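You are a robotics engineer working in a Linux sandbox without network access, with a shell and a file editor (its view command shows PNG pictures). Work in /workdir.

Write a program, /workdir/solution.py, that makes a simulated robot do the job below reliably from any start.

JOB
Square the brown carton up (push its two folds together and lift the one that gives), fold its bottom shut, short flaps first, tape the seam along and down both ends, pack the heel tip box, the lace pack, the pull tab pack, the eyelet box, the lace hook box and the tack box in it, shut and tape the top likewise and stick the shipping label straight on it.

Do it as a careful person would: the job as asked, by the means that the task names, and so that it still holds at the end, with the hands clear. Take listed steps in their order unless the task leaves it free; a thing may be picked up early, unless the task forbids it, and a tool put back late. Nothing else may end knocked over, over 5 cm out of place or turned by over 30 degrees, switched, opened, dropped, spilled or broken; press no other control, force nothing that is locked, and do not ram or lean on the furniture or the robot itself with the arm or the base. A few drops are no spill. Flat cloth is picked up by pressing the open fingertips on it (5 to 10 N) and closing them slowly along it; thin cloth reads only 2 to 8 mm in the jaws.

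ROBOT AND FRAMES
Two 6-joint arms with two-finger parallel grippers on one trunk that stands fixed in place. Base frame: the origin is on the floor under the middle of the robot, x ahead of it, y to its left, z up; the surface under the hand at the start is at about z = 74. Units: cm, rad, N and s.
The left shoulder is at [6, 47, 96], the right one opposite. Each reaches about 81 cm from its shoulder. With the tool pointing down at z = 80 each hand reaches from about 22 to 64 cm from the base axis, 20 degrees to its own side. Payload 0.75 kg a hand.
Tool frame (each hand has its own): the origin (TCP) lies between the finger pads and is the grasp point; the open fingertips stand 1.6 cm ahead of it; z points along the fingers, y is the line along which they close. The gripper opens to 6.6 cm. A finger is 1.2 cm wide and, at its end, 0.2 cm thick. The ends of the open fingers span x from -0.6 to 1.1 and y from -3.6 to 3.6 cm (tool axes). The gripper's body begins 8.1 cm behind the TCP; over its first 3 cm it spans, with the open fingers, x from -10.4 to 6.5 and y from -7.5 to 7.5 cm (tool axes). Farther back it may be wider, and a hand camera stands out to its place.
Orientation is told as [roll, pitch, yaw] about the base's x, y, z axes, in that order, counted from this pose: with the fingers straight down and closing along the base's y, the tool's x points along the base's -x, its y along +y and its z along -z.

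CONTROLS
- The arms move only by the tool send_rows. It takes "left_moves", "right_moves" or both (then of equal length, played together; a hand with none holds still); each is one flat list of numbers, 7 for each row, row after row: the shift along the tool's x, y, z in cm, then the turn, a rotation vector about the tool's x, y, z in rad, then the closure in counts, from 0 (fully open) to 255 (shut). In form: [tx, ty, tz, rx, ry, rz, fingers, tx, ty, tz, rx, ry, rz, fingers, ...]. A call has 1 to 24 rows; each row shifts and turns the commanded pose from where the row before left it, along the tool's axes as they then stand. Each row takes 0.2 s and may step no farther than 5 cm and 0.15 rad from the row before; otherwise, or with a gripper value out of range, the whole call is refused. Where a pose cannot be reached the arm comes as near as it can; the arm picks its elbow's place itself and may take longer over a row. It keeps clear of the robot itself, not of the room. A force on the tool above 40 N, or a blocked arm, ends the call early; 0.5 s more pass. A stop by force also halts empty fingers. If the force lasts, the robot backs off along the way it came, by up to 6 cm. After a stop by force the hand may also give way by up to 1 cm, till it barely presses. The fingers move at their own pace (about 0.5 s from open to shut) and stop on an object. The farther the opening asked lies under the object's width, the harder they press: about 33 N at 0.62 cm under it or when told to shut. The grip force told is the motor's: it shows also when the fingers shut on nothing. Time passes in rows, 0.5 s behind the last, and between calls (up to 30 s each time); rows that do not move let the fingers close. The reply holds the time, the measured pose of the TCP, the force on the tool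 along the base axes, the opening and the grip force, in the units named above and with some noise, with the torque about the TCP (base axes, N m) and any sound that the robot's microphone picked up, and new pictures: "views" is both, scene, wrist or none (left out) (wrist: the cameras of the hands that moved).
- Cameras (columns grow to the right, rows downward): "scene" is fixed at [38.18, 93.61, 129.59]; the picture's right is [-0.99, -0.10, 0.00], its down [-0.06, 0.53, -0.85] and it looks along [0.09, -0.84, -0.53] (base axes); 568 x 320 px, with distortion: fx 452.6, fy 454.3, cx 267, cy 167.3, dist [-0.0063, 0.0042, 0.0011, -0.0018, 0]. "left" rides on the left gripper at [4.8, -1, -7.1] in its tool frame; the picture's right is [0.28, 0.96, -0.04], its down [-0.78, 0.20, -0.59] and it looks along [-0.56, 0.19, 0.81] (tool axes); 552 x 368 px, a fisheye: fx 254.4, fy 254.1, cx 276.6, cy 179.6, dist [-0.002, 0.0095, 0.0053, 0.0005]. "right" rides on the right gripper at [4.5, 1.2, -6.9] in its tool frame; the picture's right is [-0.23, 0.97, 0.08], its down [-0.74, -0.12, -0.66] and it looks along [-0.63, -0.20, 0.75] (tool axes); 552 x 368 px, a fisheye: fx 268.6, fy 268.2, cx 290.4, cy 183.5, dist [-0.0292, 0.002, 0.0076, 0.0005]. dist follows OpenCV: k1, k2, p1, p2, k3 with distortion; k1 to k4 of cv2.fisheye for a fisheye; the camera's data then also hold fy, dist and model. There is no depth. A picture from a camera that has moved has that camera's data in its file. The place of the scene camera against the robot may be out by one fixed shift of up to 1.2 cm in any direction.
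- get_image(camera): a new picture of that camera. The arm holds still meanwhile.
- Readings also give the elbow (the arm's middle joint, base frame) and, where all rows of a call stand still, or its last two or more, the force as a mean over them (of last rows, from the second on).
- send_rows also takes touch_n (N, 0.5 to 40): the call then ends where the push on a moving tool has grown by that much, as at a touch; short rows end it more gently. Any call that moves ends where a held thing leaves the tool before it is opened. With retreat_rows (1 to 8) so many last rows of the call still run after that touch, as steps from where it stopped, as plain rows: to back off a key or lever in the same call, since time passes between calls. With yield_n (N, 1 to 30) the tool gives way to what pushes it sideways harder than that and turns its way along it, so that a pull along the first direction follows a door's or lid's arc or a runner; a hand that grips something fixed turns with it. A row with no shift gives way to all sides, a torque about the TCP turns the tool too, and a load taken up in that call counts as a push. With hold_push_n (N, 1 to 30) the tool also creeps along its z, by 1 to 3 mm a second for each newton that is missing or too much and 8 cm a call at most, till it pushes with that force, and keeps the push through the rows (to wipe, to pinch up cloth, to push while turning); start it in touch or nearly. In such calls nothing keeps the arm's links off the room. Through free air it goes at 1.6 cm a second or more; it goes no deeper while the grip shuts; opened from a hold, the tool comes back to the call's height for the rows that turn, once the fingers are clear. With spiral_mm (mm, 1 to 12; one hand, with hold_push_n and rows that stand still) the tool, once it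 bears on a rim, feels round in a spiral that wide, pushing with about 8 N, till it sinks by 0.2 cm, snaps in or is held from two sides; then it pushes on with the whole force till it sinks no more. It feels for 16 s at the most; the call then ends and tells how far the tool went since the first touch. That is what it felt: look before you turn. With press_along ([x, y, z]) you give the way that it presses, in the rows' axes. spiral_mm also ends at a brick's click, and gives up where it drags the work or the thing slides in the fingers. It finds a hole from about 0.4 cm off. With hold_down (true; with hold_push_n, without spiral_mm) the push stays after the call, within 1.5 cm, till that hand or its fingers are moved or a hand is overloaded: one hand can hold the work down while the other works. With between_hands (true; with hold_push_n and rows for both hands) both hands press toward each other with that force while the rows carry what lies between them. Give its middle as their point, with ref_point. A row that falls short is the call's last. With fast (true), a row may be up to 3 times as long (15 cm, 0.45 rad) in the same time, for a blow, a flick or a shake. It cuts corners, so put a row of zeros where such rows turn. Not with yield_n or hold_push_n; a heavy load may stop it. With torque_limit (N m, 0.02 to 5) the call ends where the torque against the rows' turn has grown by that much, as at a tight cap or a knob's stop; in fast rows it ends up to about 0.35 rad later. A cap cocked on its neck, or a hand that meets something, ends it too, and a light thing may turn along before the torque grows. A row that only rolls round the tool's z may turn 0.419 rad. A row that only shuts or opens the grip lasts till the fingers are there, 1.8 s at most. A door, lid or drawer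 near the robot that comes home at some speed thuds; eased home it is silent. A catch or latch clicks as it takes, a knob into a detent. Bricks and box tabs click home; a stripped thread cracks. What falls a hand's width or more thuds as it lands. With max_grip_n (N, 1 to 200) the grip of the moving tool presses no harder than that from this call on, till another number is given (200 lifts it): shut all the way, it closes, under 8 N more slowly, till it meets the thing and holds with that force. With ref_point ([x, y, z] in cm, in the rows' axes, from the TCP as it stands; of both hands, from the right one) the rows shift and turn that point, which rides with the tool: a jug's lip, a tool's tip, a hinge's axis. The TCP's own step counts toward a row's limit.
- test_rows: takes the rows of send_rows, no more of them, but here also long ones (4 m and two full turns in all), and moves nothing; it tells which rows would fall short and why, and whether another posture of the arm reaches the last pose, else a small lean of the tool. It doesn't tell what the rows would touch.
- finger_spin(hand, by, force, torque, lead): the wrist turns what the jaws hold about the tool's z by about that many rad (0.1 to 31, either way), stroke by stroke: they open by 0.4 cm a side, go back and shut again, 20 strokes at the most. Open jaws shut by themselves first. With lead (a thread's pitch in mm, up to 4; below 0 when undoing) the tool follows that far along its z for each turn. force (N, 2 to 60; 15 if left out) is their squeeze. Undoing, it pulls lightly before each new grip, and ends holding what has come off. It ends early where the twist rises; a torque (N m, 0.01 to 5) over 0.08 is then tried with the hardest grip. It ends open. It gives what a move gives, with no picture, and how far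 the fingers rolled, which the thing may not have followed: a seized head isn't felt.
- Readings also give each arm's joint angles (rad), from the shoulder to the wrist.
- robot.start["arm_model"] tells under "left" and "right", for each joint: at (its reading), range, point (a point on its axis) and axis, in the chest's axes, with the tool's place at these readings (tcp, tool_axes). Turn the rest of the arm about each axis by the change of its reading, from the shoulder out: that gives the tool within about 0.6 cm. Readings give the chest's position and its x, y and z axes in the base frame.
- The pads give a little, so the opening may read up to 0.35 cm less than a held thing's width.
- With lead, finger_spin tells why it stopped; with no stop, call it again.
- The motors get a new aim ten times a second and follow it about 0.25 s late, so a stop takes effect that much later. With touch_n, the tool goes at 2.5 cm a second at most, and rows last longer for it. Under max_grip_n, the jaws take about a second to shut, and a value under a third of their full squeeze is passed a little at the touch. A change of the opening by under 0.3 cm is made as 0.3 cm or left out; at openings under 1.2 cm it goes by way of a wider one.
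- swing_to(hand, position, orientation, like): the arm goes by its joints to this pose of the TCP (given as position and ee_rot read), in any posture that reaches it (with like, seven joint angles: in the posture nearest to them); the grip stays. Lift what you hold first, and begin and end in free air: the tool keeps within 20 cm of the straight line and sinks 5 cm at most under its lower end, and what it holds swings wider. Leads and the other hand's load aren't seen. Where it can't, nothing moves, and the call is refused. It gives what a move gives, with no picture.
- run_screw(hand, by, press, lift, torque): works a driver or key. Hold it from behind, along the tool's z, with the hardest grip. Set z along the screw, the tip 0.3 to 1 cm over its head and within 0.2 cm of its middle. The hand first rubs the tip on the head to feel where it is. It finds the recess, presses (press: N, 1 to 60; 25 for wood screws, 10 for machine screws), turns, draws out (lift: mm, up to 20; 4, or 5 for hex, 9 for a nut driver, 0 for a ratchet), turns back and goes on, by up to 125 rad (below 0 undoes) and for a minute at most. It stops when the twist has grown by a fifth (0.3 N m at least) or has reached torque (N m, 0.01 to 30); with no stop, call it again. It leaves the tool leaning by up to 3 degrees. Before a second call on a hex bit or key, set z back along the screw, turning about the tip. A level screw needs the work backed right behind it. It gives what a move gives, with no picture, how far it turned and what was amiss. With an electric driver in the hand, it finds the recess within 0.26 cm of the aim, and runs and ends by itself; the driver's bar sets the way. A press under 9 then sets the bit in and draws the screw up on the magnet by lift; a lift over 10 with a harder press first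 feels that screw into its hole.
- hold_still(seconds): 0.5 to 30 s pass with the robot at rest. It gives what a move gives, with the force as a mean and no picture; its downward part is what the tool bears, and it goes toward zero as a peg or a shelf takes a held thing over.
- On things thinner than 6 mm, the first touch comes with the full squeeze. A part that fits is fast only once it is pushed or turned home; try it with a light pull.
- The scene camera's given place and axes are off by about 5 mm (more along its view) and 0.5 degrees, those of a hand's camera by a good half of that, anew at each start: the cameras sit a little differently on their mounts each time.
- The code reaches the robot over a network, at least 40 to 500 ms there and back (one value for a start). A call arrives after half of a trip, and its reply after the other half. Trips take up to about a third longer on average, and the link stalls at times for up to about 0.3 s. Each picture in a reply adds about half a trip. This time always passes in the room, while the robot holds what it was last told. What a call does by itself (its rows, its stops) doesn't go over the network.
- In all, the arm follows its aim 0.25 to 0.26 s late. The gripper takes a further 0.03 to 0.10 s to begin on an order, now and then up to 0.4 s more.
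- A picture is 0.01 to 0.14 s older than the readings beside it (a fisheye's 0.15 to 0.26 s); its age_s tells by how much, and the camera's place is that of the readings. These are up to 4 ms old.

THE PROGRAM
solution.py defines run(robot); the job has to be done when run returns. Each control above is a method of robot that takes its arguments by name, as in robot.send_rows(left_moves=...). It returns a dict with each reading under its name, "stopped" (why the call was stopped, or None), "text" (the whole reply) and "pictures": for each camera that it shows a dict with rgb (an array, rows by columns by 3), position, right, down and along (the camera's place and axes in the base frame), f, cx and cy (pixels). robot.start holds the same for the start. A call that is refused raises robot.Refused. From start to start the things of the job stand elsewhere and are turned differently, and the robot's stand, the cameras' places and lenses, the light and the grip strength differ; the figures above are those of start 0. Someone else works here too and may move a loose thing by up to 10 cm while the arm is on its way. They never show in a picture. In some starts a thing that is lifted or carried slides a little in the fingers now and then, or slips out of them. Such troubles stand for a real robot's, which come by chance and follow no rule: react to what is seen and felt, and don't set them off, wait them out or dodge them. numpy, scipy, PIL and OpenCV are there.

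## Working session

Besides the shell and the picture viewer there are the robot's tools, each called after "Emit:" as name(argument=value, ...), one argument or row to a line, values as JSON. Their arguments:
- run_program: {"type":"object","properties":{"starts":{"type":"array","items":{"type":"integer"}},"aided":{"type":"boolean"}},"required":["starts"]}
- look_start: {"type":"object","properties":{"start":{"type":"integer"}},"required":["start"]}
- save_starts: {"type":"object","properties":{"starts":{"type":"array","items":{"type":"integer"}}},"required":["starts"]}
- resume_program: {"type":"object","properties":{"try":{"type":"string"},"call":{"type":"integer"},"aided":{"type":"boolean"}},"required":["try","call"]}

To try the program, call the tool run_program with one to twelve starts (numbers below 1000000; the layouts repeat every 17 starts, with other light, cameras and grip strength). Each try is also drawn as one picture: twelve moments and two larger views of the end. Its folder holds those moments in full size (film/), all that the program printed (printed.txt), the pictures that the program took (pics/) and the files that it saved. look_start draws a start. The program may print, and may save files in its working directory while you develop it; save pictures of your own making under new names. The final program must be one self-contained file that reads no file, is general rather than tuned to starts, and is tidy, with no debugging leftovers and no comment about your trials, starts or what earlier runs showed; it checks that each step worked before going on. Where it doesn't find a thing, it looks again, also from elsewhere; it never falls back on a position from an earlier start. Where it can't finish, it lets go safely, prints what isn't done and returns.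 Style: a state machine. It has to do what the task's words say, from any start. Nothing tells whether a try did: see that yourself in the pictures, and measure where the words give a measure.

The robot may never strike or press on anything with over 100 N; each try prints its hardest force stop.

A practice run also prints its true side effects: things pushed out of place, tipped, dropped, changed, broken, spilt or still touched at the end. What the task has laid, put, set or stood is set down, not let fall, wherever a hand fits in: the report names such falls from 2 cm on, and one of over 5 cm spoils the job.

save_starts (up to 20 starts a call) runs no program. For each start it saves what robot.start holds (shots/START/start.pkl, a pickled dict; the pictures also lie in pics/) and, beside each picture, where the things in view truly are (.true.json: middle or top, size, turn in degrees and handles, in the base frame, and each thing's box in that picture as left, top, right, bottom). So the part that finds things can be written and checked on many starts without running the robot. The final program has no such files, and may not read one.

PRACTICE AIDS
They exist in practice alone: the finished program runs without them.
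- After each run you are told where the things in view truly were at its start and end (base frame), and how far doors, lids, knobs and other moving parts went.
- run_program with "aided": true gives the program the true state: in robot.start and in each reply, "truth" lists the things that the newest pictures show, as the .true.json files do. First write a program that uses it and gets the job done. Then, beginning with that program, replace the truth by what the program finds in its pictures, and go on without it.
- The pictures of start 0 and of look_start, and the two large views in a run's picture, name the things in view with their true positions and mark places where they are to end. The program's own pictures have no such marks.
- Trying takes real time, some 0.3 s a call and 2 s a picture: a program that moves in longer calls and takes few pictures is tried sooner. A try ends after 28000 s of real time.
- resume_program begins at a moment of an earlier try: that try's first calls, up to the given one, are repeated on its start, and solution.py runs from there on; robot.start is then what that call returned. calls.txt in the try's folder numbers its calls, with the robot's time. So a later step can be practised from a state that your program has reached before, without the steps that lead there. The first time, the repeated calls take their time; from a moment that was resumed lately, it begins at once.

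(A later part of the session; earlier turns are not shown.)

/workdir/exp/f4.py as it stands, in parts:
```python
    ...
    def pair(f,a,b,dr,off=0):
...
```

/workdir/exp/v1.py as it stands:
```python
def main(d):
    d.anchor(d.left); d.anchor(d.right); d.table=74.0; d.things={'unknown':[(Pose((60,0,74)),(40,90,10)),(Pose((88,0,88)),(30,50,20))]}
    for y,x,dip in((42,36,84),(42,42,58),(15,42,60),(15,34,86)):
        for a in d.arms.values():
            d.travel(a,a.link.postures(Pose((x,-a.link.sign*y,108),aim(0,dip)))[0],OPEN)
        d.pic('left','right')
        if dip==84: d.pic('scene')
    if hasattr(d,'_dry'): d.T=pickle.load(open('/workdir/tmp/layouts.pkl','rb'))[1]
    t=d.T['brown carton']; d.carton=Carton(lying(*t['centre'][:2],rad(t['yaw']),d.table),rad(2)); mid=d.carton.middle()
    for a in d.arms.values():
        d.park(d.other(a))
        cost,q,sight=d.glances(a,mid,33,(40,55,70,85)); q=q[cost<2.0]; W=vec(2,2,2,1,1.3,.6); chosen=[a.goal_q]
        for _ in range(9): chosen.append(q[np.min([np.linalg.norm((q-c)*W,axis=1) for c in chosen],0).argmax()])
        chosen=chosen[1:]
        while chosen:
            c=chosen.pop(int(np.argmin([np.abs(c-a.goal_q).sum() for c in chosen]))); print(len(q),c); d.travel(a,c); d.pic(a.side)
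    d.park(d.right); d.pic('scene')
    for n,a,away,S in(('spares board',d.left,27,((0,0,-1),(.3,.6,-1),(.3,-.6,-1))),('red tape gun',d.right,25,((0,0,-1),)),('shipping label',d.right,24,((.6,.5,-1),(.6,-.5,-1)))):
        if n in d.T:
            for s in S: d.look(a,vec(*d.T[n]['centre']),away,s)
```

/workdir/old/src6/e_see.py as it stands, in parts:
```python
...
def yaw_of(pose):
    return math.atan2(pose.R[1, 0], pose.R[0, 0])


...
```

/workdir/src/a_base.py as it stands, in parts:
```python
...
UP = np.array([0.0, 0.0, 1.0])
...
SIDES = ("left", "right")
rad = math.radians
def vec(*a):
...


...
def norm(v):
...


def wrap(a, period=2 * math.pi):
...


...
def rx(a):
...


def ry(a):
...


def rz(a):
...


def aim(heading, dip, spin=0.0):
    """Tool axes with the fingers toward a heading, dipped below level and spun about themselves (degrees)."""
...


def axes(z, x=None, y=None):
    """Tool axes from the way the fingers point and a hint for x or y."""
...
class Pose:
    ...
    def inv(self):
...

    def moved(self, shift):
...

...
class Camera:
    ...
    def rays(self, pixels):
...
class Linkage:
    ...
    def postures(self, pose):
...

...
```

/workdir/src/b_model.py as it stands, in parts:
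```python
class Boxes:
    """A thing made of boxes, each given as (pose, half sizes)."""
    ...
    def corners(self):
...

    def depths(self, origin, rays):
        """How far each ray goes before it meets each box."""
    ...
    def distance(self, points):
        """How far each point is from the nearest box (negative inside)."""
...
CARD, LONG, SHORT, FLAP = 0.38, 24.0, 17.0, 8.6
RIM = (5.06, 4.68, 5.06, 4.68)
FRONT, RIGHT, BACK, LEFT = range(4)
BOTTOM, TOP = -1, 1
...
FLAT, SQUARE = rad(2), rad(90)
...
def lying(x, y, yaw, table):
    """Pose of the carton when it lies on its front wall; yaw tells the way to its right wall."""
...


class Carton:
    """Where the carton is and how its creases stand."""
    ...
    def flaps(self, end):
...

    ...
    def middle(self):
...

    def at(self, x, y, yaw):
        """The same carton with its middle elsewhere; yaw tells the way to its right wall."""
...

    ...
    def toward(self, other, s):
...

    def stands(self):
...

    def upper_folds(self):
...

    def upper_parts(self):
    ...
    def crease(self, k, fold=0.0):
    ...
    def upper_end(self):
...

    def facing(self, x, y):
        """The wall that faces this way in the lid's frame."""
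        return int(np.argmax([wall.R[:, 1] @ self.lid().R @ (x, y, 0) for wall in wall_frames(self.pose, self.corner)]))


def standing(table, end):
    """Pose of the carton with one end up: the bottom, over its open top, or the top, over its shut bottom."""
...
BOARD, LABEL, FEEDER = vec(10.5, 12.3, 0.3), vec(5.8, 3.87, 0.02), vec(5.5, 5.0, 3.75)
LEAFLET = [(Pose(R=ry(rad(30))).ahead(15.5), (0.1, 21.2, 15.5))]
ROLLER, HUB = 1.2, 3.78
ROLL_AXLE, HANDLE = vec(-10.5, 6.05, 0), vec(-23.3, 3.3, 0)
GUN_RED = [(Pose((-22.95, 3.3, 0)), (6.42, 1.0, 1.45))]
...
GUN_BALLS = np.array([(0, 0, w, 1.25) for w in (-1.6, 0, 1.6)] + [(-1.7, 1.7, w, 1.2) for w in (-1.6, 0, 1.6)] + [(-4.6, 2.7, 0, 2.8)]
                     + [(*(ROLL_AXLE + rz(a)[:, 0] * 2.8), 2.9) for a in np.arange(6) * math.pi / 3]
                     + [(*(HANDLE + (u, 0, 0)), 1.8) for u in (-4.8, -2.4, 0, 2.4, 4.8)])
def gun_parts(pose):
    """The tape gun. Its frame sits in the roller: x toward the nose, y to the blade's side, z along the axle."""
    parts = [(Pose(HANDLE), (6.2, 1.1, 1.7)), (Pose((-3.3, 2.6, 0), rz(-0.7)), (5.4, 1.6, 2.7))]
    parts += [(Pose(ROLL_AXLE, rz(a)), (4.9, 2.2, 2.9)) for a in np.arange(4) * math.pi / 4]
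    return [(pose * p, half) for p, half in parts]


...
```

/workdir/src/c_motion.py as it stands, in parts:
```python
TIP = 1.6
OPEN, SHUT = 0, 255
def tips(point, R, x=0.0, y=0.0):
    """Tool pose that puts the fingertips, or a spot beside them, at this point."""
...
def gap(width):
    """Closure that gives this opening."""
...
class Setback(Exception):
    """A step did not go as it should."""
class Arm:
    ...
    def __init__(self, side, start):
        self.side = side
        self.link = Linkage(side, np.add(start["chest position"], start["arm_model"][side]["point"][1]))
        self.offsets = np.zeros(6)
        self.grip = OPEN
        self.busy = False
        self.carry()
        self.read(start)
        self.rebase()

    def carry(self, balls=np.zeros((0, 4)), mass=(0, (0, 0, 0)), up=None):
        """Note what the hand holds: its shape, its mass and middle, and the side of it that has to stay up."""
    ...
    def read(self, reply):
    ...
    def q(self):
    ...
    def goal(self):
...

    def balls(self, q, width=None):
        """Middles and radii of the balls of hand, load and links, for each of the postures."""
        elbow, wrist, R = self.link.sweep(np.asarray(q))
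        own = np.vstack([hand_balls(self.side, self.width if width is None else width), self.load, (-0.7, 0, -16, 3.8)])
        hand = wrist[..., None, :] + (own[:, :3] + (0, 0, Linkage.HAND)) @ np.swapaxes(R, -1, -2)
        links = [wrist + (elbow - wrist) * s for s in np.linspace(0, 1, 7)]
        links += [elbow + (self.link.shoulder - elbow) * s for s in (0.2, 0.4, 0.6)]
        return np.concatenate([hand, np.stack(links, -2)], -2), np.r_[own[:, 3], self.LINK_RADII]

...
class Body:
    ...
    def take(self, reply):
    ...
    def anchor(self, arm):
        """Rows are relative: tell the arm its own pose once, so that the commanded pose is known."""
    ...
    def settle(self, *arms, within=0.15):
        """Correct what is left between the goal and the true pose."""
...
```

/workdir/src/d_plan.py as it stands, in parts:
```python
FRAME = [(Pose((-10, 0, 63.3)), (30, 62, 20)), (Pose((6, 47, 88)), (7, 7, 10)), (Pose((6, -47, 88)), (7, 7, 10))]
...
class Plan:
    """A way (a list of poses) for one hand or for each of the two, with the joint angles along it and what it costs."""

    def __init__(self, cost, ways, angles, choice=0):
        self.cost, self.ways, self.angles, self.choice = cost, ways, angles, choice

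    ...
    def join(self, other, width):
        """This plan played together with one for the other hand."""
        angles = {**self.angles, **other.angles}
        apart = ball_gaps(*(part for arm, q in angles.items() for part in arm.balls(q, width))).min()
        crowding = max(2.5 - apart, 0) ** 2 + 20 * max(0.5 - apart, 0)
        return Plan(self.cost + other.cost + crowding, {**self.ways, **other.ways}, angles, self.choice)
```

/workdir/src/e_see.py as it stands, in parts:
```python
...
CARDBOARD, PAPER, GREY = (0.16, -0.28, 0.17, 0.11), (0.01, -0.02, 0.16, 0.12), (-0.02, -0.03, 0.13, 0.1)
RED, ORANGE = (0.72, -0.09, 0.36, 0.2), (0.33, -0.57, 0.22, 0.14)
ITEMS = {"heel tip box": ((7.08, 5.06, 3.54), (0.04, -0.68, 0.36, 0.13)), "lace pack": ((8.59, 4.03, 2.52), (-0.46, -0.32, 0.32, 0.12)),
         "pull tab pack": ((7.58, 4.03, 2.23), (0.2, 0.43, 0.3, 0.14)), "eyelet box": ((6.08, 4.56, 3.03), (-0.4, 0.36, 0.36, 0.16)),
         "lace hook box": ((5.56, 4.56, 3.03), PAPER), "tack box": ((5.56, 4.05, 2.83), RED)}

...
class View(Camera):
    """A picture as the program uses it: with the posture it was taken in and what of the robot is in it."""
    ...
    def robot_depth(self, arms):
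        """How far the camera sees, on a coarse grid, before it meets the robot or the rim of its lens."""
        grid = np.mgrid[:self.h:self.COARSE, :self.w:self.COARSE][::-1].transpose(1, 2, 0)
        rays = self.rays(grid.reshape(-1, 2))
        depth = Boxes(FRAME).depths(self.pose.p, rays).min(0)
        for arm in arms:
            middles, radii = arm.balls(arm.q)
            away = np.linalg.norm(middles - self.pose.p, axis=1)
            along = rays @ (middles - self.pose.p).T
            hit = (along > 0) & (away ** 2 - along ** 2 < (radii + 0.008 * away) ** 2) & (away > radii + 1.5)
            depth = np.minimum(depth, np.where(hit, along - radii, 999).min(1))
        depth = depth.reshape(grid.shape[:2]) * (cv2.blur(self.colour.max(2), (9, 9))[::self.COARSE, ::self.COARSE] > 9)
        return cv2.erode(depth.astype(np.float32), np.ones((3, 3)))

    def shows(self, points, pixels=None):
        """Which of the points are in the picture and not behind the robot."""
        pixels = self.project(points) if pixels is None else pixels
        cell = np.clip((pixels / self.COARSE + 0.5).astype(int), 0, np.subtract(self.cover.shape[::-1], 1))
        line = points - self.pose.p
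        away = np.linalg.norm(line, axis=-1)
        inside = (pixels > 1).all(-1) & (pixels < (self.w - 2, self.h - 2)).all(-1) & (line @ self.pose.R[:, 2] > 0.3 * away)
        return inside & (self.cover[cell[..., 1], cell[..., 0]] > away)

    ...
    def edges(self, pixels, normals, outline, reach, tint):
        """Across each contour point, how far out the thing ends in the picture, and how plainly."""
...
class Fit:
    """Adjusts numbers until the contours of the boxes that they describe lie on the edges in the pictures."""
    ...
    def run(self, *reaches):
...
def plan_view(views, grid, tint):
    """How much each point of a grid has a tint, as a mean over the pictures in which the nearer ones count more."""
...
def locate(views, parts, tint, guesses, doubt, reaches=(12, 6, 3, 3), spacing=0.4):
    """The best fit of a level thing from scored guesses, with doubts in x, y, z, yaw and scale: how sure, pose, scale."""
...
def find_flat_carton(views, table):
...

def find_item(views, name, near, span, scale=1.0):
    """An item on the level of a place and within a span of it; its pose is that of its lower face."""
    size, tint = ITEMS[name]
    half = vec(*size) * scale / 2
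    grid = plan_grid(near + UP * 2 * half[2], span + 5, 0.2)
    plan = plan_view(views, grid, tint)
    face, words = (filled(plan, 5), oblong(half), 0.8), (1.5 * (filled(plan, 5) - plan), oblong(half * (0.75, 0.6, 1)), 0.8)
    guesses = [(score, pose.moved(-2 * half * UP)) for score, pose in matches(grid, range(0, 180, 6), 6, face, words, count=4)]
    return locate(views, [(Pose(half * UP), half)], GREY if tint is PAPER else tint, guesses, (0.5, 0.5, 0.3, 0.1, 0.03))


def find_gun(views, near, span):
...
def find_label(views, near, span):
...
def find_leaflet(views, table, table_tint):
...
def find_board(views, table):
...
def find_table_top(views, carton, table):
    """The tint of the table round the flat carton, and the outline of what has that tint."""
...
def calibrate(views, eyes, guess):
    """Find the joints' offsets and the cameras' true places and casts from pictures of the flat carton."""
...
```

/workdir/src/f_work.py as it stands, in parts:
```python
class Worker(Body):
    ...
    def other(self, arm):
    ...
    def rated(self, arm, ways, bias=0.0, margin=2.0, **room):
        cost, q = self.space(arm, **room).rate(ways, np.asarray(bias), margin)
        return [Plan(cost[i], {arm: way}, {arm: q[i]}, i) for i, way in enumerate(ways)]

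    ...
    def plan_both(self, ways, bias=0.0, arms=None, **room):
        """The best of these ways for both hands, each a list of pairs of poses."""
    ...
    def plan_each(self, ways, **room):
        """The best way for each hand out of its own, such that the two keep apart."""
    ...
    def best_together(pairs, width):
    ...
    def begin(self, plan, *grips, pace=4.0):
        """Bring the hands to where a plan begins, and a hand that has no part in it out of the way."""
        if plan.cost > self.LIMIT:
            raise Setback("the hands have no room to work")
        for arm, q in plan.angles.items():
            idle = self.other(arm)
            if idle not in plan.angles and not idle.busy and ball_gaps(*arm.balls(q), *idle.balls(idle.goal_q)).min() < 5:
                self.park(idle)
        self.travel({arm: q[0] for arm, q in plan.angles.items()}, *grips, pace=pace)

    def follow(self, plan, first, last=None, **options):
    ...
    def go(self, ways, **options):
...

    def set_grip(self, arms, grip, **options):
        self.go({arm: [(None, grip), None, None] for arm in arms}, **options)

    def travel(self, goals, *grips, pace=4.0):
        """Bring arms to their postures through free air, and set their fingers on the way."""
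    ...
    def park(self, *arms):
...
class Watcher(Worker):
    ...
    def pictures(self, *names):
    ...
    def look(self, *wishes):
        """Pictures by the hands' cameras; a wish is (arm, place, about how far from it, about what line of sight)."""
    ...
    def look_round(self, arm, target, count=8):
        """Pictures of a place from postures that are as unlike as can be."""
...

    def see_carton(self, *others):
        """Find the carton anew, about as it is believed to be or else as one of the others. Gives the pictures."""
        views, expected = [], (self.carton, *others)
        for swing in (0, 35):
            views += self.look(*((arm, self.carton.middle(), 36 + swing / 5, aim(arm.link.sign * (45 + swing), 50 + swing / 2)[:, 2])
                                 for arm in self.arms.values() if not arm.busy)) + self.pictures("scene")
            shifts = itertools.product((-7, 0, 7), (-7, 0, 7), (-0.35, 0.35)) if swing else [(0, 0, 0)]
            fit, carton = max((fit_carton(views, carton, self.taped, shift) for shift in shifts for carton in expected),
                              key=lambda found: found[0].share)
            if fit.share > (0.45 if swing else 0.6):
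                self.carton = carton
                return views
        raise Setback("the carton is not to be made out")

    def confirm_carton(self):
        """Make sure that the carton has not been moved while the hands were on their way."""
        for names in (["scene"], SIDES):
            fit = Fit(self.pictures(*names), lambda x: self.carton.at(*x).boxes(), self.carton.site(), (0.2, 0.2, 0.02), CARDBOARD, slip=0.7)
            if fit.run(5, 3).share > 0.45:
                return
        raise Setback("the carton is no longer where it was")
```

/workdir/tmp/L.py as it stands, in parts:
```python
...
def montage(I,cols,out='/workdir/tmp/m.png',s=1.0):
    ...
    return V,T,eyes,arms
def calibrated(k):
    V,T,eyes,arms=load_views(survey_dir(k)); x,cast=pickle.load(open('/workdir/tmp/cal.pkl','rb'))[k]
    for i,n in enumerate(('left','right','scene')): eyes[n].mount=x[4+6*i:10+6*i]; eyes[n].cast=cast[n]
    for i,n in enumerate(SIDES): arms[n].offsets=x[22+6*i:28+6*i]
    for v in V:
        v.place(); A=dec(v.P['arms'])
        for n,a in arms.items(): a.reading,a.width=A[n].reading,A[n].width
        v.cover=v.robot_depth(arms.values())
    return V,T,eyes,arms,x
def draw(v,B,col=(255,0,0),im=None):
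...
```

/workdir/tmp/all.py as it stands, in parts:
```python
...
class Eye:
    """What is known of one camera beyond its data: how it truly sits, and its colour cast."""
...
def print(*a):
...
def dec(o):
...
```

View /workdir/tmp/m.png

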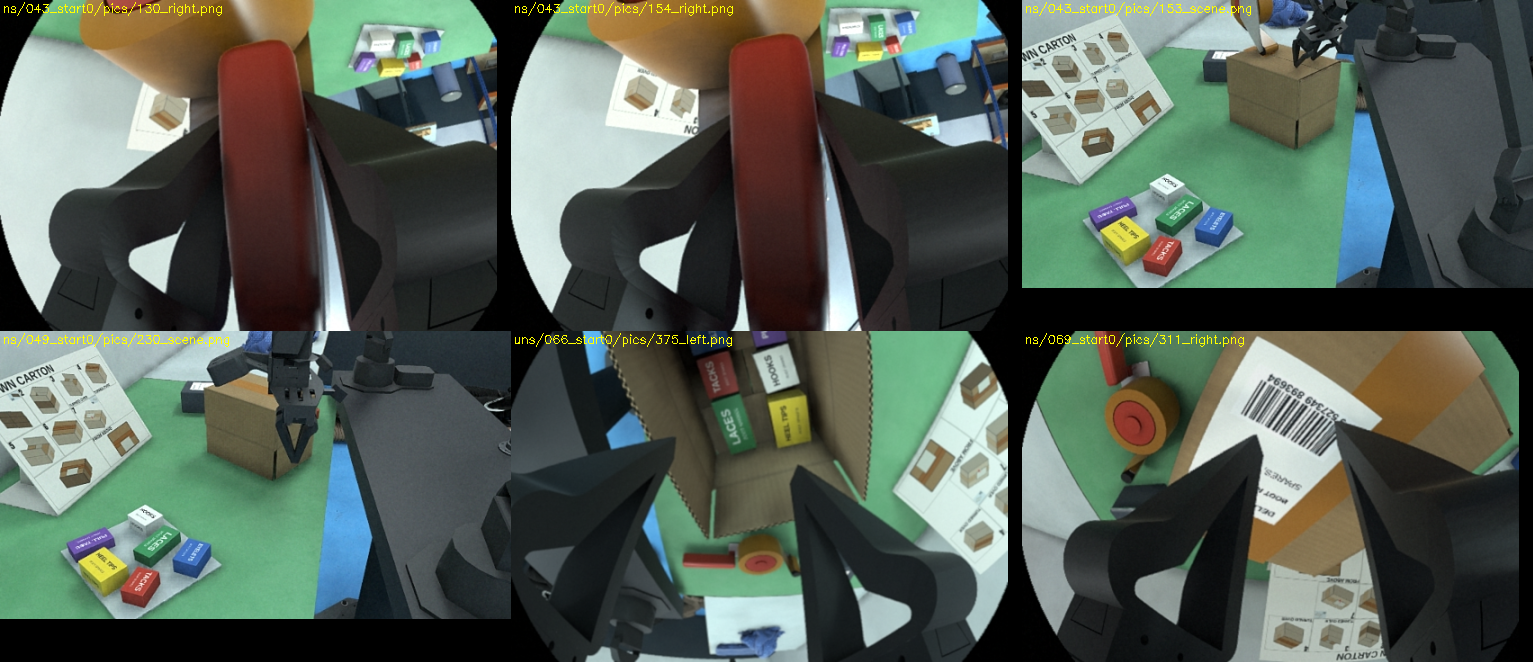

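```bash
cd /workdir/tmp; cat > q.py <<'E'
from L import *
import json
f=sorted(glob.glob('/workdir/runs/043*/pics/*right.png'))[-2]
P=[p for p in pickle.load(open(glob.glob('/workdir/runs/043*/pics.pkl')[0],'rb'))]
print(type(P[0]), P[0].keys() if isinstance(P[0],dict) else [type(a) for a in P[0]])
E
python3 q.py
```

```text
<class 'dict'> dict_keys(['n', 'cam', 'data', 'truth', 'arms', 'carton', 'table', 'things', 'tag'])
```

```bash
cd /workdir/tmp; cat > q.py <<'E'
from L import *
P=[p for p in pickle.load(open(glob.glob('/workdir/runs/043*/pics.pkl')[0],'rb')) if p['cam']=='right'][-2:]
x,cast=pickle.load(open('cal.pkl','rb'))[0]; I=[]
def disc(P,r,h,n=6): return [(P*Pose((0,0,0),rz(a)),(r,r*math.tan(math.pi/2/n),h)) for a in np.arange(n)*math.pi/n]
for p in P:
    A=dec(p['arms']); e=Eye(A['right']); e.mount=x[10:16]; e.cast=cast['right']; A['right'].load=A['right'].load[:0]; v=View(p['data'],e,[])
    G=A['right'].pose*tips((-17.26,3.3,-2.04),aim(0,40.9,180)).inv()
    im=draw(v,Boxes([(G*a,h) for a,h in GUN_RED[:1]+disc(Pose(ROLL_AXLE),5.3,2.4,10)]),(0,255,255)); I.append(im)
    G=A['right'].pose*tips((-17.26,3.3,-2.04),aim(0,44,180)).inv()
    draw(v,Boxes([(G*a,h) for a,h in GUN_RED[:1]+disc(Pose(ROLL_AXLE),5.3,2.4,10)]),(255,255,0),im)
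montage(I[:1],1,s=2)
E
python3 q.py
```

```text
/workdir/tmp/all.py:776: RuntimeWarning: invalid value encountered in multiply
  depth = depth.reshape(grid.shape[:2]) * (cv2.blur(self.colour.max(2), (9, 9))[::self.COARSE, ::self.COARSE] > 9)
```

View /workdir/tmp/m.png

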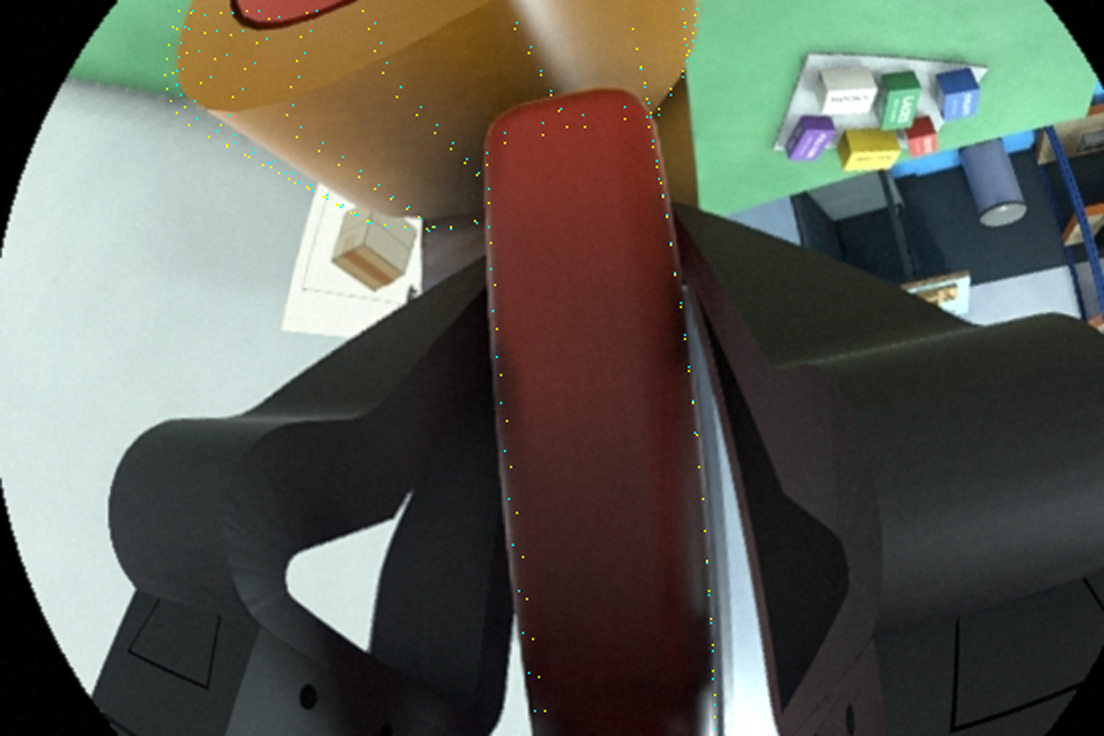

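```bash
cd /workdir && rm src/g_steps.py && cat > src/g_fold.py <<'E'


class Mover(Watcher):
    """Bringing the carton to a place where the hands have room for the next step."""
    FLAT_SITE, FOLDING_SITE, PACKING_SITE, TAPING_SITE = (44, 4, -90), (43, 0, -90), (41, 8, -78), (42, -10, -35)

    def cost_at(self, carton, planners):
        was, self.carton, cost = self.carton, carton, 0.0
        for planner in planners:
            cost += planner().cost if cost < self.LIMIT else 0
        self.carton = was
        return cost

    def leeway(self, carton):
        """How far a carton is from the nearest thing, or from hanging too far over the table's edge."""
        boxes = carton.boxes()
        spots = np.array(list(itertools.product(np.linspace(-1, 1, 9), [0], np.linspace(-1, 1, 4))))
        points = boxes.p[:, None] + np.einsum("bij,bcj->bci", boxes.R, spots * boxes.half[:, None])
        inside = min(cv2.pointPolygonTest(self.outline, (x, y), True) for x, y, _ in boxes.corners()[:4, [0, 1]].reshape(-1, 3))
        return min(Boxes(sum(self.things.values(), [])).distance(points).min(), inside + 2.5)

    def plan_shift(self, there):
        stages = [self.carton.toward(there, s) for s in np.linspace(0, 1, 5)]
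        if not there.stands():
            return self.plan_drag(stages)
        upright = [k for k in range(4) if abs(there.upper_folds()[k]) < 0.25]
        if self.carton.corner != there.corner:
            return self.plan_each({arm: self.pinches(stages, [self.carton.short_toward(arm)], [0]) for arm in self.arms.values()},
                                  without=["carton"], width=4)
        if FRONT in upright or BACK in upright:
            ways = self.pinches(stages, [k for k in upright if k in (FRONT, BACK)], (-8, -4, 0, 4, 8))
            bias = [3 * (1 + way[1].R[2, 2]) + 0.05 * norm(way[1].p - self.carton.middle()) - 0.6 for way in ways]
            return min(self.plan(arm, ways, bias, without=["carton"], width=4) for arm in self.arms.values())
        return self.plan_carry(stages)

    def plan_drag(self, stages):
        """Both hands press on the flat carton."""
        def hands(carton, above, dip):
            frame = Pose((*carton.middle()[:2], self.table + 2 * CARD + above), rz(wrap(yaw_of(carton.pose) + SQUARE, math.pi)))
            return tuple(frame * tips((0, 11 * s, 0), aim(-90 * s, dip), 0.25) for s in (1, -1))

        ways = [[hands(stages[0], 5, dip)] + [hands(carton, -0.9, dip) for carton in stages] + [hands(stages[-1], 5, dip)] for dip in (84, 77)]
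        return self.plan_both(ways, touch=["table"], without=["carton"], width=6.6)

    @staticmethod
    def pinches(stages, flaps, places):
        """Ways for a hand that comes from above round an upright flap."""
        stages = [(stages[0], 6)] + [(carton, 0) for carton in stages] + [(stages[-1], 6)]
        return [[carton.crease(k, carton.upper_folds()[k]) * tips((along, 0, FLAP - 3.3 + above), ry(rad(180 + tilt)) @ rz(rad(spin)))
                 for carton, above in stages] for k in flaps for along in places for tilt in range(-45, 46, 15) for spin in (0, 180)]

    def plan_carry(self, stages):
        """Both open hands astride two opposite upright edges."""
        def hands(carton, loose, dip, spin, diagonal):
            frame = Pose((*carton.middle()[:2], max(carton.middle()[2] - 1, self.table + 6)), rz(yaw_of(carton.pose) + half_turn))
            headings = [90 + 90 * s - 45 * diagonal for s in (-1, 1)]
            return tuple(frame * tips((s * (LONG / 2 + CARD), -s * diagonal * (SHORT / 2 + CARD), 0), aim(heading, dip, spin), 0.25)
                         .moved(rz(rad(heading))[:, 0] * (3.3 - loose)) for s, heading in zip((-1, 1), headings))

        half_turn = math.pi * (stages[2].pose.R[1, 0] > 0)
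        ways = [[hands(stages[0], 6, *hold)] + [hands(carton, -0.6, *hold) for carton in stages] + [hands(stages[-1], 6, *hold)]
                for hold in itertools.product((15, 30, 45), (0, 180), (1, -1))]
        return self.plan_both(ways, without=["carton"], width=6.6)

    def bring_to_site(self, usual, *planners, corner=None):
        """Move the carton, if that serves the steps to come or it has to be given another corner. Tells whether it was moved."""
        stray = lambda off: (off[0] / 10) ** 2 + (off[1] / 12) ** 2 + (off[2] / 30) ** 2
        shape = Carton(self.carton.pose, corner or self.carton.corner, self.carton.folds)
        yaw = yaw_of(shape.pose) + wrap(rad(usual[2]) - yaw_of(shape.pose), math.pi)
        least, best, tries = math.inf if corner else self.cost_at(self.carton, planners) - 1, None, 0
        for off in sorted(itertools.product(range(-9, 10, 3), range(-15, 16, 3), range(-40, 41, 10)), key=stray):
            if stray(off) + 1 + tries / 25 > least or tries > 120:
                break
            there = shape.at(usual[0] + off[0], usual[1] + off[1], yaw + rad(off[2]))
            if all(self.leeway(self.carton.toward(there, s)) > min(1.5, self.leeway(self.carton) + 2 * s - 0.7) for s in (1, 0.5, 0.25, 0.75)):
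                tries += 1
                cost = stray(off) + self.cost_at(there, planners)
                plan = self.plan_shift(there) if cost < least else None
                if plan and plan.cost < self.LIMIT and cost + plan.cost / 2 < least:
                    least, best = cost + plan.cost / 2, (plan, there)
        if best:
            self.shift(*best)
        return bool(best)

    def shift(self, plan, there):
        pinched = plan.width < 6
        self.begin(plan, gap(plan.width))
        self.confirm_carton()
        self.follow(plan, 1, 2, pace=1.2)
        self.set_grip(plan.ways, SHUT if pinched else OPEN)
        self.carton = there
        self.follow(plan, 2, -1, pace=0.9)
        self.set_grip(plan.ways, gap(plan.width))
        self.follow(plan, -1, pace=1.2)
        self.see_carton()


def wall_hold(frame, span, dips=(0, 0)):
    """Both hands with the open fingertips on two walls; the frame has x from the first one to the second, z along the tips."""
    hands = []
    for side, dip in zip((-1, 1), dips):
        R = axes(vec(-side * math.cos(rad(dip)), -math.sin(rad(dip)), 0), y=vec(0, 0, side))
        hands.append(frame * tips((side * span / 2, 0, 0), R, -0.25))
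    return tuple(hands)


class Folder(Mover):
    """Opening, turning and folding the carton."""
    SKID = 8
    CREASING = ((0, 4), (0, 1), (20, 0), (40, 0), (60, 0), (80, 0), (95, 0), (103, 0), (80, 0), (55, 1), (40, 4))

    def along_carton(self):
        """The arm at the carton's left wall and the one at its right wall."""
        return (self.left, self.right)[::1 if self.carton.pose.R[1, 0] < 0 else -1]

    def opened(self):
        return Carton(self.carton.pose * Pose((self.SKID, 0, 0)), rad(80))

    def at_folds(self, corner, foot=0.0, deep=0.0, push=0.0, lifts=(-0.25, 0.0), dip=67):
        """One hand as a stop at the fold that stays down, and one astride the fold that gives, its lower finger so deep under it."""
        site = Pose((*self.carton.pose(-LONG / 2, SHORT / 2, 0)[:2], self.table), rz(yaw_of(self.carton.pose)))
        c, s = math.cos(rad(corner)), math.sin(rad(corner))
        fold = vec(foot + LONG + (SHORT - deep) * c + CARD * s - push, 0, CARD + (SHORT - deep) * s - CARD * c + lifts[1])
        return (site * tips((foot, 0, CARD + lifts[0]), aim(0, dip), -0.25),
                site * tips(fold, aim(180, np.interp(corner, (90, 140), (70, 60)), 90), 0.25, -3.3))

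    def plan_opening(self):
        way = [self.at_folds(2, -1, 0, -2, (7, 7)), self.at_folds(0, -1, 0, -2.3, (-0.25, -0.5))]
        way += [self.at_folds(corner, foot, deep, push, dip=dip) for corner, foot, dip, deep, push in (
            (20, 0, 67, 0, 3.5), (35, 0, 65, 0, 2.4), (50, 2, 58, 0, 1.5), (65, 6, 50, 0, 1.2), (80, self.SKID, 42, 0.5, 1.0), (94, self.SKID, 35, 1.3, 0.8))]
        way += [(self.at_folds(0, foot, lifts=(lift, 0), dip=44)[0], way[-1][1]) for foot, lift in ((2, 4), (-14, 20))]
        way += [(way[-1][0], self.at_folds(corner, self.SKID, deep, push)[1]) for corner, deep, push in (
            (104, 1.1, 0.7), (116, 0.6, 0.5), (126, 0.2, 0.3), (134, 0, 0.2), (130, 0, 0.2), (110, 0, 0.2), (100, -0.5, 0), (85, -4, 0))]
        return self.plan_both([way], arms=self.along_carton(), touch=["table", "board"], without=["carton"], width=6.6, margin=1.5)

    def open_up(self):
        """Push the folds together, lift the one that gives, and bend the creases past square so that they stay."""
        plan, flat = self.plan_opening(), self.carton
        stop, lifter = arms = self.along_carton()
        squeeze = lambda: (lifter.pose.p - lifter.goal.p - stop.pose.p + stop.goal.p) @ flat.pose.R[:, 0]
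        play = lambda pairs, pace: self.go(dict(zip(arms, map(list, zip(*pairs)))), pace=pace)
        self.begin(plan, OPEN)
        self.confirm_carton()
        self.follow(plan, 1, 2, pace=1.2)
        floor = lifter.pose(0.25, -3.3, TIP)[2] - self.table
        for high, push in ((0.75, 3.8), (0.5, 4.4), (1.0, 4.4)):
            play([self.at_folds(0, 0, 0, -1, (-0.3, floor + high))], 1.2)
            self.settle(lifter, within=0.1)
            play([self.at_folds(0, 0, 0, 2.4, (-0.3, floor + high))], 0.6)
            print("   pinch", floor, squeeze())
            if squeeze() < 0.7:
                continue
            rising = [self.at_folds(corner, 0, 0, push - less, (-0.3, floor + 0.8)) for corner, less in ((3, 0.8), (10, 0))]
            rising += list(zip(*plan.ways.values()))[2:4]
            play(rising[:1], 0.5)
            play(rising[1:], 0.8)
            print("   given", squeeze())
            if squeeze() < 3.1:
                break
            play(rising[::-1], 2.0)
        else:
            raise Setback("the fold does not give")
        self.carton = self.opened()
        self.follow(plan, 4, 8, pace=1.2)
        self.follow(plan, 8, 10)
        self.follow(plan, 10, 14, pace=1.2)
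        self.wait(5)
        self.follow(plan, 14, pace=1.2)
        self.see_carton(flat)

    def plan_standing(self):
        """The open tube is squeezed between its short walls till its corners stop, and tipped onto its top flaps."""
        tube = self.carton if self.carton.corner > 0.2 else self.opened()
        site = Pose((*tube.middle()[:2], self.table), rz(yaw_of(tube.pose)))

        def hold(corner, slant, dips=(5, 5), loose=0.0, lift=0.0, tipped=0.0):
            offset = np.interp(corner, (120, 135), (10.5, 14))
            line = rz(rad(slant))[:2, :2] @ (LONG * math.sin(rad(corner)) + 2 * CARD + loose, offset + LONG * math.cos(rad(corner)))
            tilt = math.degrees(math.atan2(line[1], line[0]))
            z = RIM[FRONT] + FLAP if tipped else LONG / 2 * math.sin(rad(corner - 90 - slant)) + SHORT / 2 * math.cos(rad(slant))
            frame = Pose(site(0, 0, z + lift), site.R @ rx((1 - tipped) * SQUARE) @ rz(rad(tilt)))
            return wall_hold(frame, norm(line), (dips[0] + tilt, dips[1] - tilt))

        now = math.degrees(tube.corner)
        way = [hold(now, now - 90, (32, 20), loose, lift) for loose, lift in ((8, 8), (3, 0), (0, 0))]
        way += [hold(90, 0, (30, 20)), hold(100, 8, (28, 20)), hold(115, 8, (20, 15)), hold(128, 8, (10, 10)), hold(135, 8)]
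        way += [hold(135, 8, lift=lift, tipped=s) for s, lift in ((0.05, 7), (0.3, 10), (0.5, 10), (0.75, 7.5), (1, 2.5), (1, 0))]
        way += [hold(c, slant, (5, 5), loose, lift, 1) for c, slant, loose, lift in ((115, 0, 0, 0), (100, -8, 0, 0), (90, -12, 2, 0), (90, -12, 8, 5))]
        return self.plan_both([way], arms=self.along_carton(), touch=["table"], without=["carton"], width=6.6, margin=1.5)

    def stand_up(self):
        plan, tube = self.plan_standing(), self.carton
        self.begin(plan, OPEN)
        self.confirm_carton()
        self.follow(plan, 1, 8, pace=0.7)
        self.follow(plan, 8, 13, pace=1.5)
        self.carton = Carton(standing(self.table, BOTTOM), rad(100)).at(*(tube.middle() - 3 * tube.pose.R[:, 2])[:2], yaw_of(tube.pose) - rad(18))
        self.follow(plan, 13, pace=0.8)
        self.see_carton(tube)

    def on_flap(self, k, fold, dip, spin, off=0.0, skew=0.0, reach=6.0, along=0.0):
        """The fingertips on the outer face of an upper flap."""
        out = self.carton.crease(k).R[:, 1]
        return tips(self.carton.crease(k, rad(fold))(along, CARD / 2 + off, reach),
                    aim(math.degrees(math.atan2(-out[1], -out[0])) + skew, dip, spin), 0.25)

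    def overfold(self):
        """How far the short flaps are bent in so that they stay down; the goods leave less room for it."""
        return 142 if self.carton.upper_end() == BOTTOM else 122

    def plan_short(self):
        stages = [(0, 4), (0, 1)] + [(fold, 0) for fold in np.linspace(15, self.overfold(), 8)]
        ways = {arm: [[self.on_flap(self.carton.short_toward(arm), fold, np.interp(fold, (0, 130), (40, dip)), spin, off, skew, 5.6) for fold, off in stages]
                      for dip in (65, 75, 85) for spin in (0, 180) for skew in (0, -12, 12)] for arm in self.arms.values()}
        for way in sum(ways.values(), []):
            way.append(way[-1].ahead(-15))
        return self.plan_each(ways, touch=["carton"], without=self.carton.upper_parts()[1::2], width=6.6, margin=1.0)

    def fold_short(self):
        plan = self.plan_short()
        self.begin(plan, OPEN)
        self.confirm_carton()
        self.follow(plan, 1, -1, pace=1.0)
        self.carton.upper_folds()[1::2] = rad(0.6 * self.overfold())
        self.wait(10)
        self.follow(plan, -1)
        self.see_carton()

    def pushes(self, k, stages, places):
        return [[self.on_flap(k, fold, np.interp(fold, (0, 90), dips), spin, off, skew, along=along) for fold, off in stages]
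                for dips in ((15, 40), (25, 60)) for spin in (0, 90, 180, 270) for skew in (-50, -25, 0, 25, 50) for along in places]

    def plan_tuck(self):
        """One hand holds both short flaps down while the other folds a long flap over them."""
        carton, plans = self.carton, []
        for holder, k in itertools.product(self.arms.values(), (FRONT, BACK)):
            lid = Pose(carton.lid().p, axes(UP, y=-carton.crease(k).R[:, 1]))
            sweep = [(carton.crease(k, rad(fold)).ahead(FLAP / 2), (LONG / 2, CARD / 2, FLAP / 2)) for fold in range(0, 91, 15)]
            wedges = [[lid * tips((0, y, z), aim(-90, dip, spin + twist), 0.25) for z in (11, 4, -2)]
                      for y in (2.8, 3.5, 4.2) for dip in (84, 90, 96) for spin in (0, 180) for twist in (0, -10, 10)]
            hold = self.plan(holder, wedges, margin=1.2, without=carton.upper_parts()[1::2], width=6.6, extra=sweep)
            if hold.cost < self.LIMIT:
                push = self.plan(self.other(holder), self.pushes(k, self.CREASING, (-7, 7)), touch=["carton"], without=carton.upper_parts(),
                                 width=0, other=hold.angles[holder][-1])
                hold = Plan(hold.cost + push.cost, {**hold.ways, **push.ways}, {**hold.angles, **push.angles}, k)
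            plans.append(hold)
        return min(plans)

    def tuck(self):
        plan = self.plan_tuck()
        self.begin(plan, OPEN, SHUT)
        self.confirm_carton()
        (holder, wedge), (folder, push) = plan.ways.items()
        self.go({holder: wedge[1:]}, pace=1.2)
        self.go({folder: push[1:-3]}, pace=0.8)
        self.carton.upper_folds()[[LEFT, RIGHT, plan.choice]] = np.radians((87, 87, 52))
        self.wait(8)
        self.go({holder: wedge[1::-1]})
        self.go({folder: push[-3:]})
        self.see_carton()

    def plan_long(self):
        """Both long flaps are pressed down; one that has been folded before goes ahead and steadies the carton."""
        ways = {}
        for arm in self.arms.values():
            k = self.carton.facing(0, arm.link.sign)
            ahead = self.carton.upper_folds()[k] > 0.5
            stages = ((35, 4), (50, 0), (75, 0)) + ((103, 0),) * 8 + self.CREASING[-3:] if ahead else self.CREASING[:1] * 3 + self.CREASING
            ways[arm] = self.pushes(k, stages, [0])
        slant = [abs(skew) / 50 + 0.6 * (spin % 180 > 0) for _ in range(2) for spin in (0, 90, 180, 270) for skew in (-50, -25, 0, 25, 50)]
        return self.plan_each(ways, bias=slant, touch=["carton"], without=self.carton.upper_parts(), width=1.5)

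    def fold_long(self):
        plan = self.plan_long()
        self.begin(plan, gap(1.5))
        self.confirm_carton()
        self.follow(plan, 1, -3, pace=1.0)
        self.carton.upper_folds()[:] = np.radians((53, 88, 53, 88))
        self.wait(8)
        self.follow(plan, -3)
        self.see_carton()

    def plan_turning(self):
        """Both hands press on the short walls and turn the carton about its long axis."""
        first = Pose(self.carton.middle() - UP * 2, rz(wrap(yaw_of(self.carton.pose) + SQUARE, math.pi) - SQUARE))
        profile = first.inv()(self.carton.boxes().corners().reshape(-1, 3))

        def hands(spin, way, angle, loose, lift):
            R = rx(rad(angle * way))
            frame = Pose((*first.p[:2], self.table + lift - (profile @ R[2]).min()), first.R @ R)
            lean = ry(rad(np.interp(angle, (45, 170), (-6, 10))))
            return tuple(frame * tips((s * (LONG / 2 + CARD + loose), 0, 0), aim(90 + 90 * s, 0, s * way * spin) @ lean) for s in (-1, 1))

        stages = [(0, 4, 0), (0, 0.5, 0), (0, -0.9, 0)] + [(angle, -0.9, 2.3) for angle in (0, 20, 45, 70, 90, 120, 150, 180)]
        stages += [(180, -0.9, 0), (180, 1, 0), (180, 4, 2)]
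        ways = [[hands(spin, way, *stage) for stage in stages] for spin in (135, 150, 165) for way in (1, -1)]
        return self.plan_both(ways, without=["carton"], width=6.6, margin=1.5)

    def turn_over(self):
        plan, was = self.plan_turning(), self.carton
        self.begin(plan, OPEN)
        self.confirm_carton()
        self.follow(plan, 1, 3, pace=1.0)
        self.follow(plan, 3, -2, pace=1.0)
        self.carton = Carton(standing(self.table, TOP), SQUARE, was.folds).at(*was.site())
        self.follow(plan, -2, pace=1.0)
        self.see_carton(was)
E
cat > src/h_job.py <<'E'


def on_tape_line(lid, s, lean, press):
    """Pose of the gun with its roller so far along the tape's line from the lid's middle, leaning back and pressed in."""
    beyond = abs(s) - (LONG / 2 + CARD)
    bend, off = np.clip(beyond / 2, 0, 1) * SQUARE, ROLLER - press
    roller = vec(np.sign(s) * (min(abs(s), LONG / 2 + CARD) + off * math.sin(bend)), 0, off * math.cos(bend) - max(beyond - 2, 0))
    return lid * Pose(roller, axes(vec(0, 1, 0), x=vec(-math.sin(rad(lean)), 0, -math.cos(rad(lean)))))


def gun_grasp(dip=41, along=-17.3, deep=-1.9):
    """The hand on the gun's handle; the gun hangs in the fingers till the handle's end bears on the hand."""
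    return tips((along, HANDLE[1], deep), aim(0, dip, 180))


class Taper(Folder):
    """Working with the tape gun."""
    FAR_HALF = ((-19, 0, -2.5), (-19, 0, 2.0), (-15, 0, 2.0), (-14.4, 0, 0.5), (-13.2, 0, -0.3), (-11.3, 0, -0.3), (-11.3, 0, 1.3), (0, 0, 1.3))
    NEAR_HALF = ((0, 0, 1.3), (6, 0, 1.3), (11, 10, 1.3), (11.5, 15, -0.3), (13.4, 35, -0.5), (15.2, 52, -0.5), (15.2, 52, 2.0), (19.5, 52, 2.2),
                 (19.5, 40, 2.0), (19.5, 30, 1.8), (19.5, 30, -3), (19, 38, -8))

    def __init__(self, robot):
        super().__init__(robot)
        self.gun = self.gun_home = self.grasp = None

    def note_gun(self, pose):
        self.gun, self.things["gun"] = pose, gun_parts(pose)

    def hold_gun(self, grasp):
        self.grasp, gun = grasp, grasp.inv()
        self.right.carry(np.c_[gun(GUN_BALLS[:, :3]), GUN_BALLS[:, 3]], (0.5, gun(-11, 4.5, -0.3)), gun.R[:, 2])

    def plan_at_gun(self, gun, heights):
        dips = (50, 56, 62, 68, 74, 80)
        return self.plan(self.right, [[(gun * gun_grasp(dip)).moved(UP * above) for above in heights] for dip in dips],
                         [dip / 20 - 2.5 for dip in dips], touch=["gun", "table"], width=5, margin=1.5)

    def take_gun(self):
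        arm = self.right
        finder = lambda views, span: find_gun(views, vec(*self.gun(ROLL_AXLE)[:2], self.table), span)
        self.note_gun(self.search("tape gun", arm, self.gun(-17, 5, 0), 27, finder)[0])
        plan = self.plan_at_gun(self.gun, (7, 0, 14))
        self.begin(plan, gap(5))
        self.confirm("tape gun", arm, self.gun, GUN_RED, RED)
        self.gun_home = self.gun_home or self.gun
        self.follow(plan, 1, 2, pace=1.2)
        self.settle(arm)
        self.set_grip([arm], SHUT)
        if not 1.2 < arm.width < 3:
            raise Setback("the hand has missed the tape gun")
        del self.things["gun"]
        self.hold_gun(gun_grasp())
        self.follow(plan, 2, pace=0.8)

    def see_grasp(self):
        """Show the gun to the left hand's camera, to learn how it hangs in the fingers."""
        arm = self.right
        shown = [[Pose((x, y, self.table + z), rz(rad(yaw))) * Pose(-ROLL_AXLE) * self.grasp]
                 for x in (40, 46) for y in (8, 0) for z in (24, 32) for yaw in (40, 60, 80)]
        self.begin(self.plan(arm, shown, margin=4), pace=2.5)
        hub = (arm.pose * self.grasp.inv())(-15, 5, 0)
        views = [self.look((self.left, hub, 24, sight))[0] for sight in ((0.6, -0.5, -0.7), (-0.1, -0.6, -0.8))]
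        held = lambda x: gun_grasp(*x[:3]) * Pose((0, x[3], 0), rz(x[4]) @ rx(x[5]))
        shape = lambda x: Boxes((arm.pose * held(x).inv() * part, half) for part, half in GUN_RED)
        fit = max((Fit(views, shape, (dip, -17.3, -1.9, 0, 0, 0), (8, 0.3, 0.3, 0.1, 0.02, 0.02), RED, 0.4, 0.8).run(20, 12, 6, 3, 3)
                   for dip in (41, 55)), key=lambda fit: fit.share)
        print("   grasp", fit.x, fit.share)
        if fit.share < 0.4:
            raise Setback("the tape gun is not in the hand as it should be")
        self.hold_gun(held(fit.x))

    def put_gun_back(self):
        arm, grasp = self.right, self.grasp
        arm.carry()
        plan = self.plan_at_gun(self.gun_home, (14, 7, 0, 8))
        self.hold_gun(grasp)
        self.begin(plan, pace=2.5)
        self.follow(plan, 1, 3, pace=0.6)
        self.note_gun(self.gun_home)
        self.gun_home = self.grasp = None
        arm.carry()
        self.set_grip([arm], gap(5))
        self.follow(plan, 3)

    def plan_tape(self, half, holds, width):
        """The gun's way over one half of the seam, with the best of these holds for the left hand."""
        lid, grasp = self.carton.lid(), self.grasp
        self.hold_gun(grasp or gun_grasp())
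        way = [on_tape_line(lid, *stage) * self.grasp for stage in half[:1] * 2 + half]
        ways = {self.left: [[(lid * hold).moved(UP * above) for above in (9 if width else 4, 4) + (-1.7,) * len(half)] for hold in holds], self.right: [way]}
        plans = [self.rated(arm, ways[arm], touch=["carton"], without=self.carton.upper_parts() + ["gun"], width=opening, margin=1.5)
                 for arm, opening in ((self.left, width), (self.right, 2))]
        plan = self.best_together(itertools.product(*plans), 3)
        if not grasp:
            self.grasp = None
            self.right.carry()
        return plan

    def plan_far_half(self):
        holds = [tips((7, 0, 0), aim(180 + skew, dip, spin), 0.25) for dip in (60, 50, 40) for spin in (0, 180) for skew in (0, -15)]
        return self.plan_tape(self.FAR_HALF, holds, 6.6)

    def plan_near_half(self):
        holds = [tips((x, -6.3, 0), aim(heading, dip, spin), 0.25)
                 for x in (5, 1) for heading in (90, 115, 140) for dip in (35, 50) for spin in (0, 90, 180, 270)]
        return self.plan_tape(self.NEAR_HALF, holds, 0)

    def run_tape(self):
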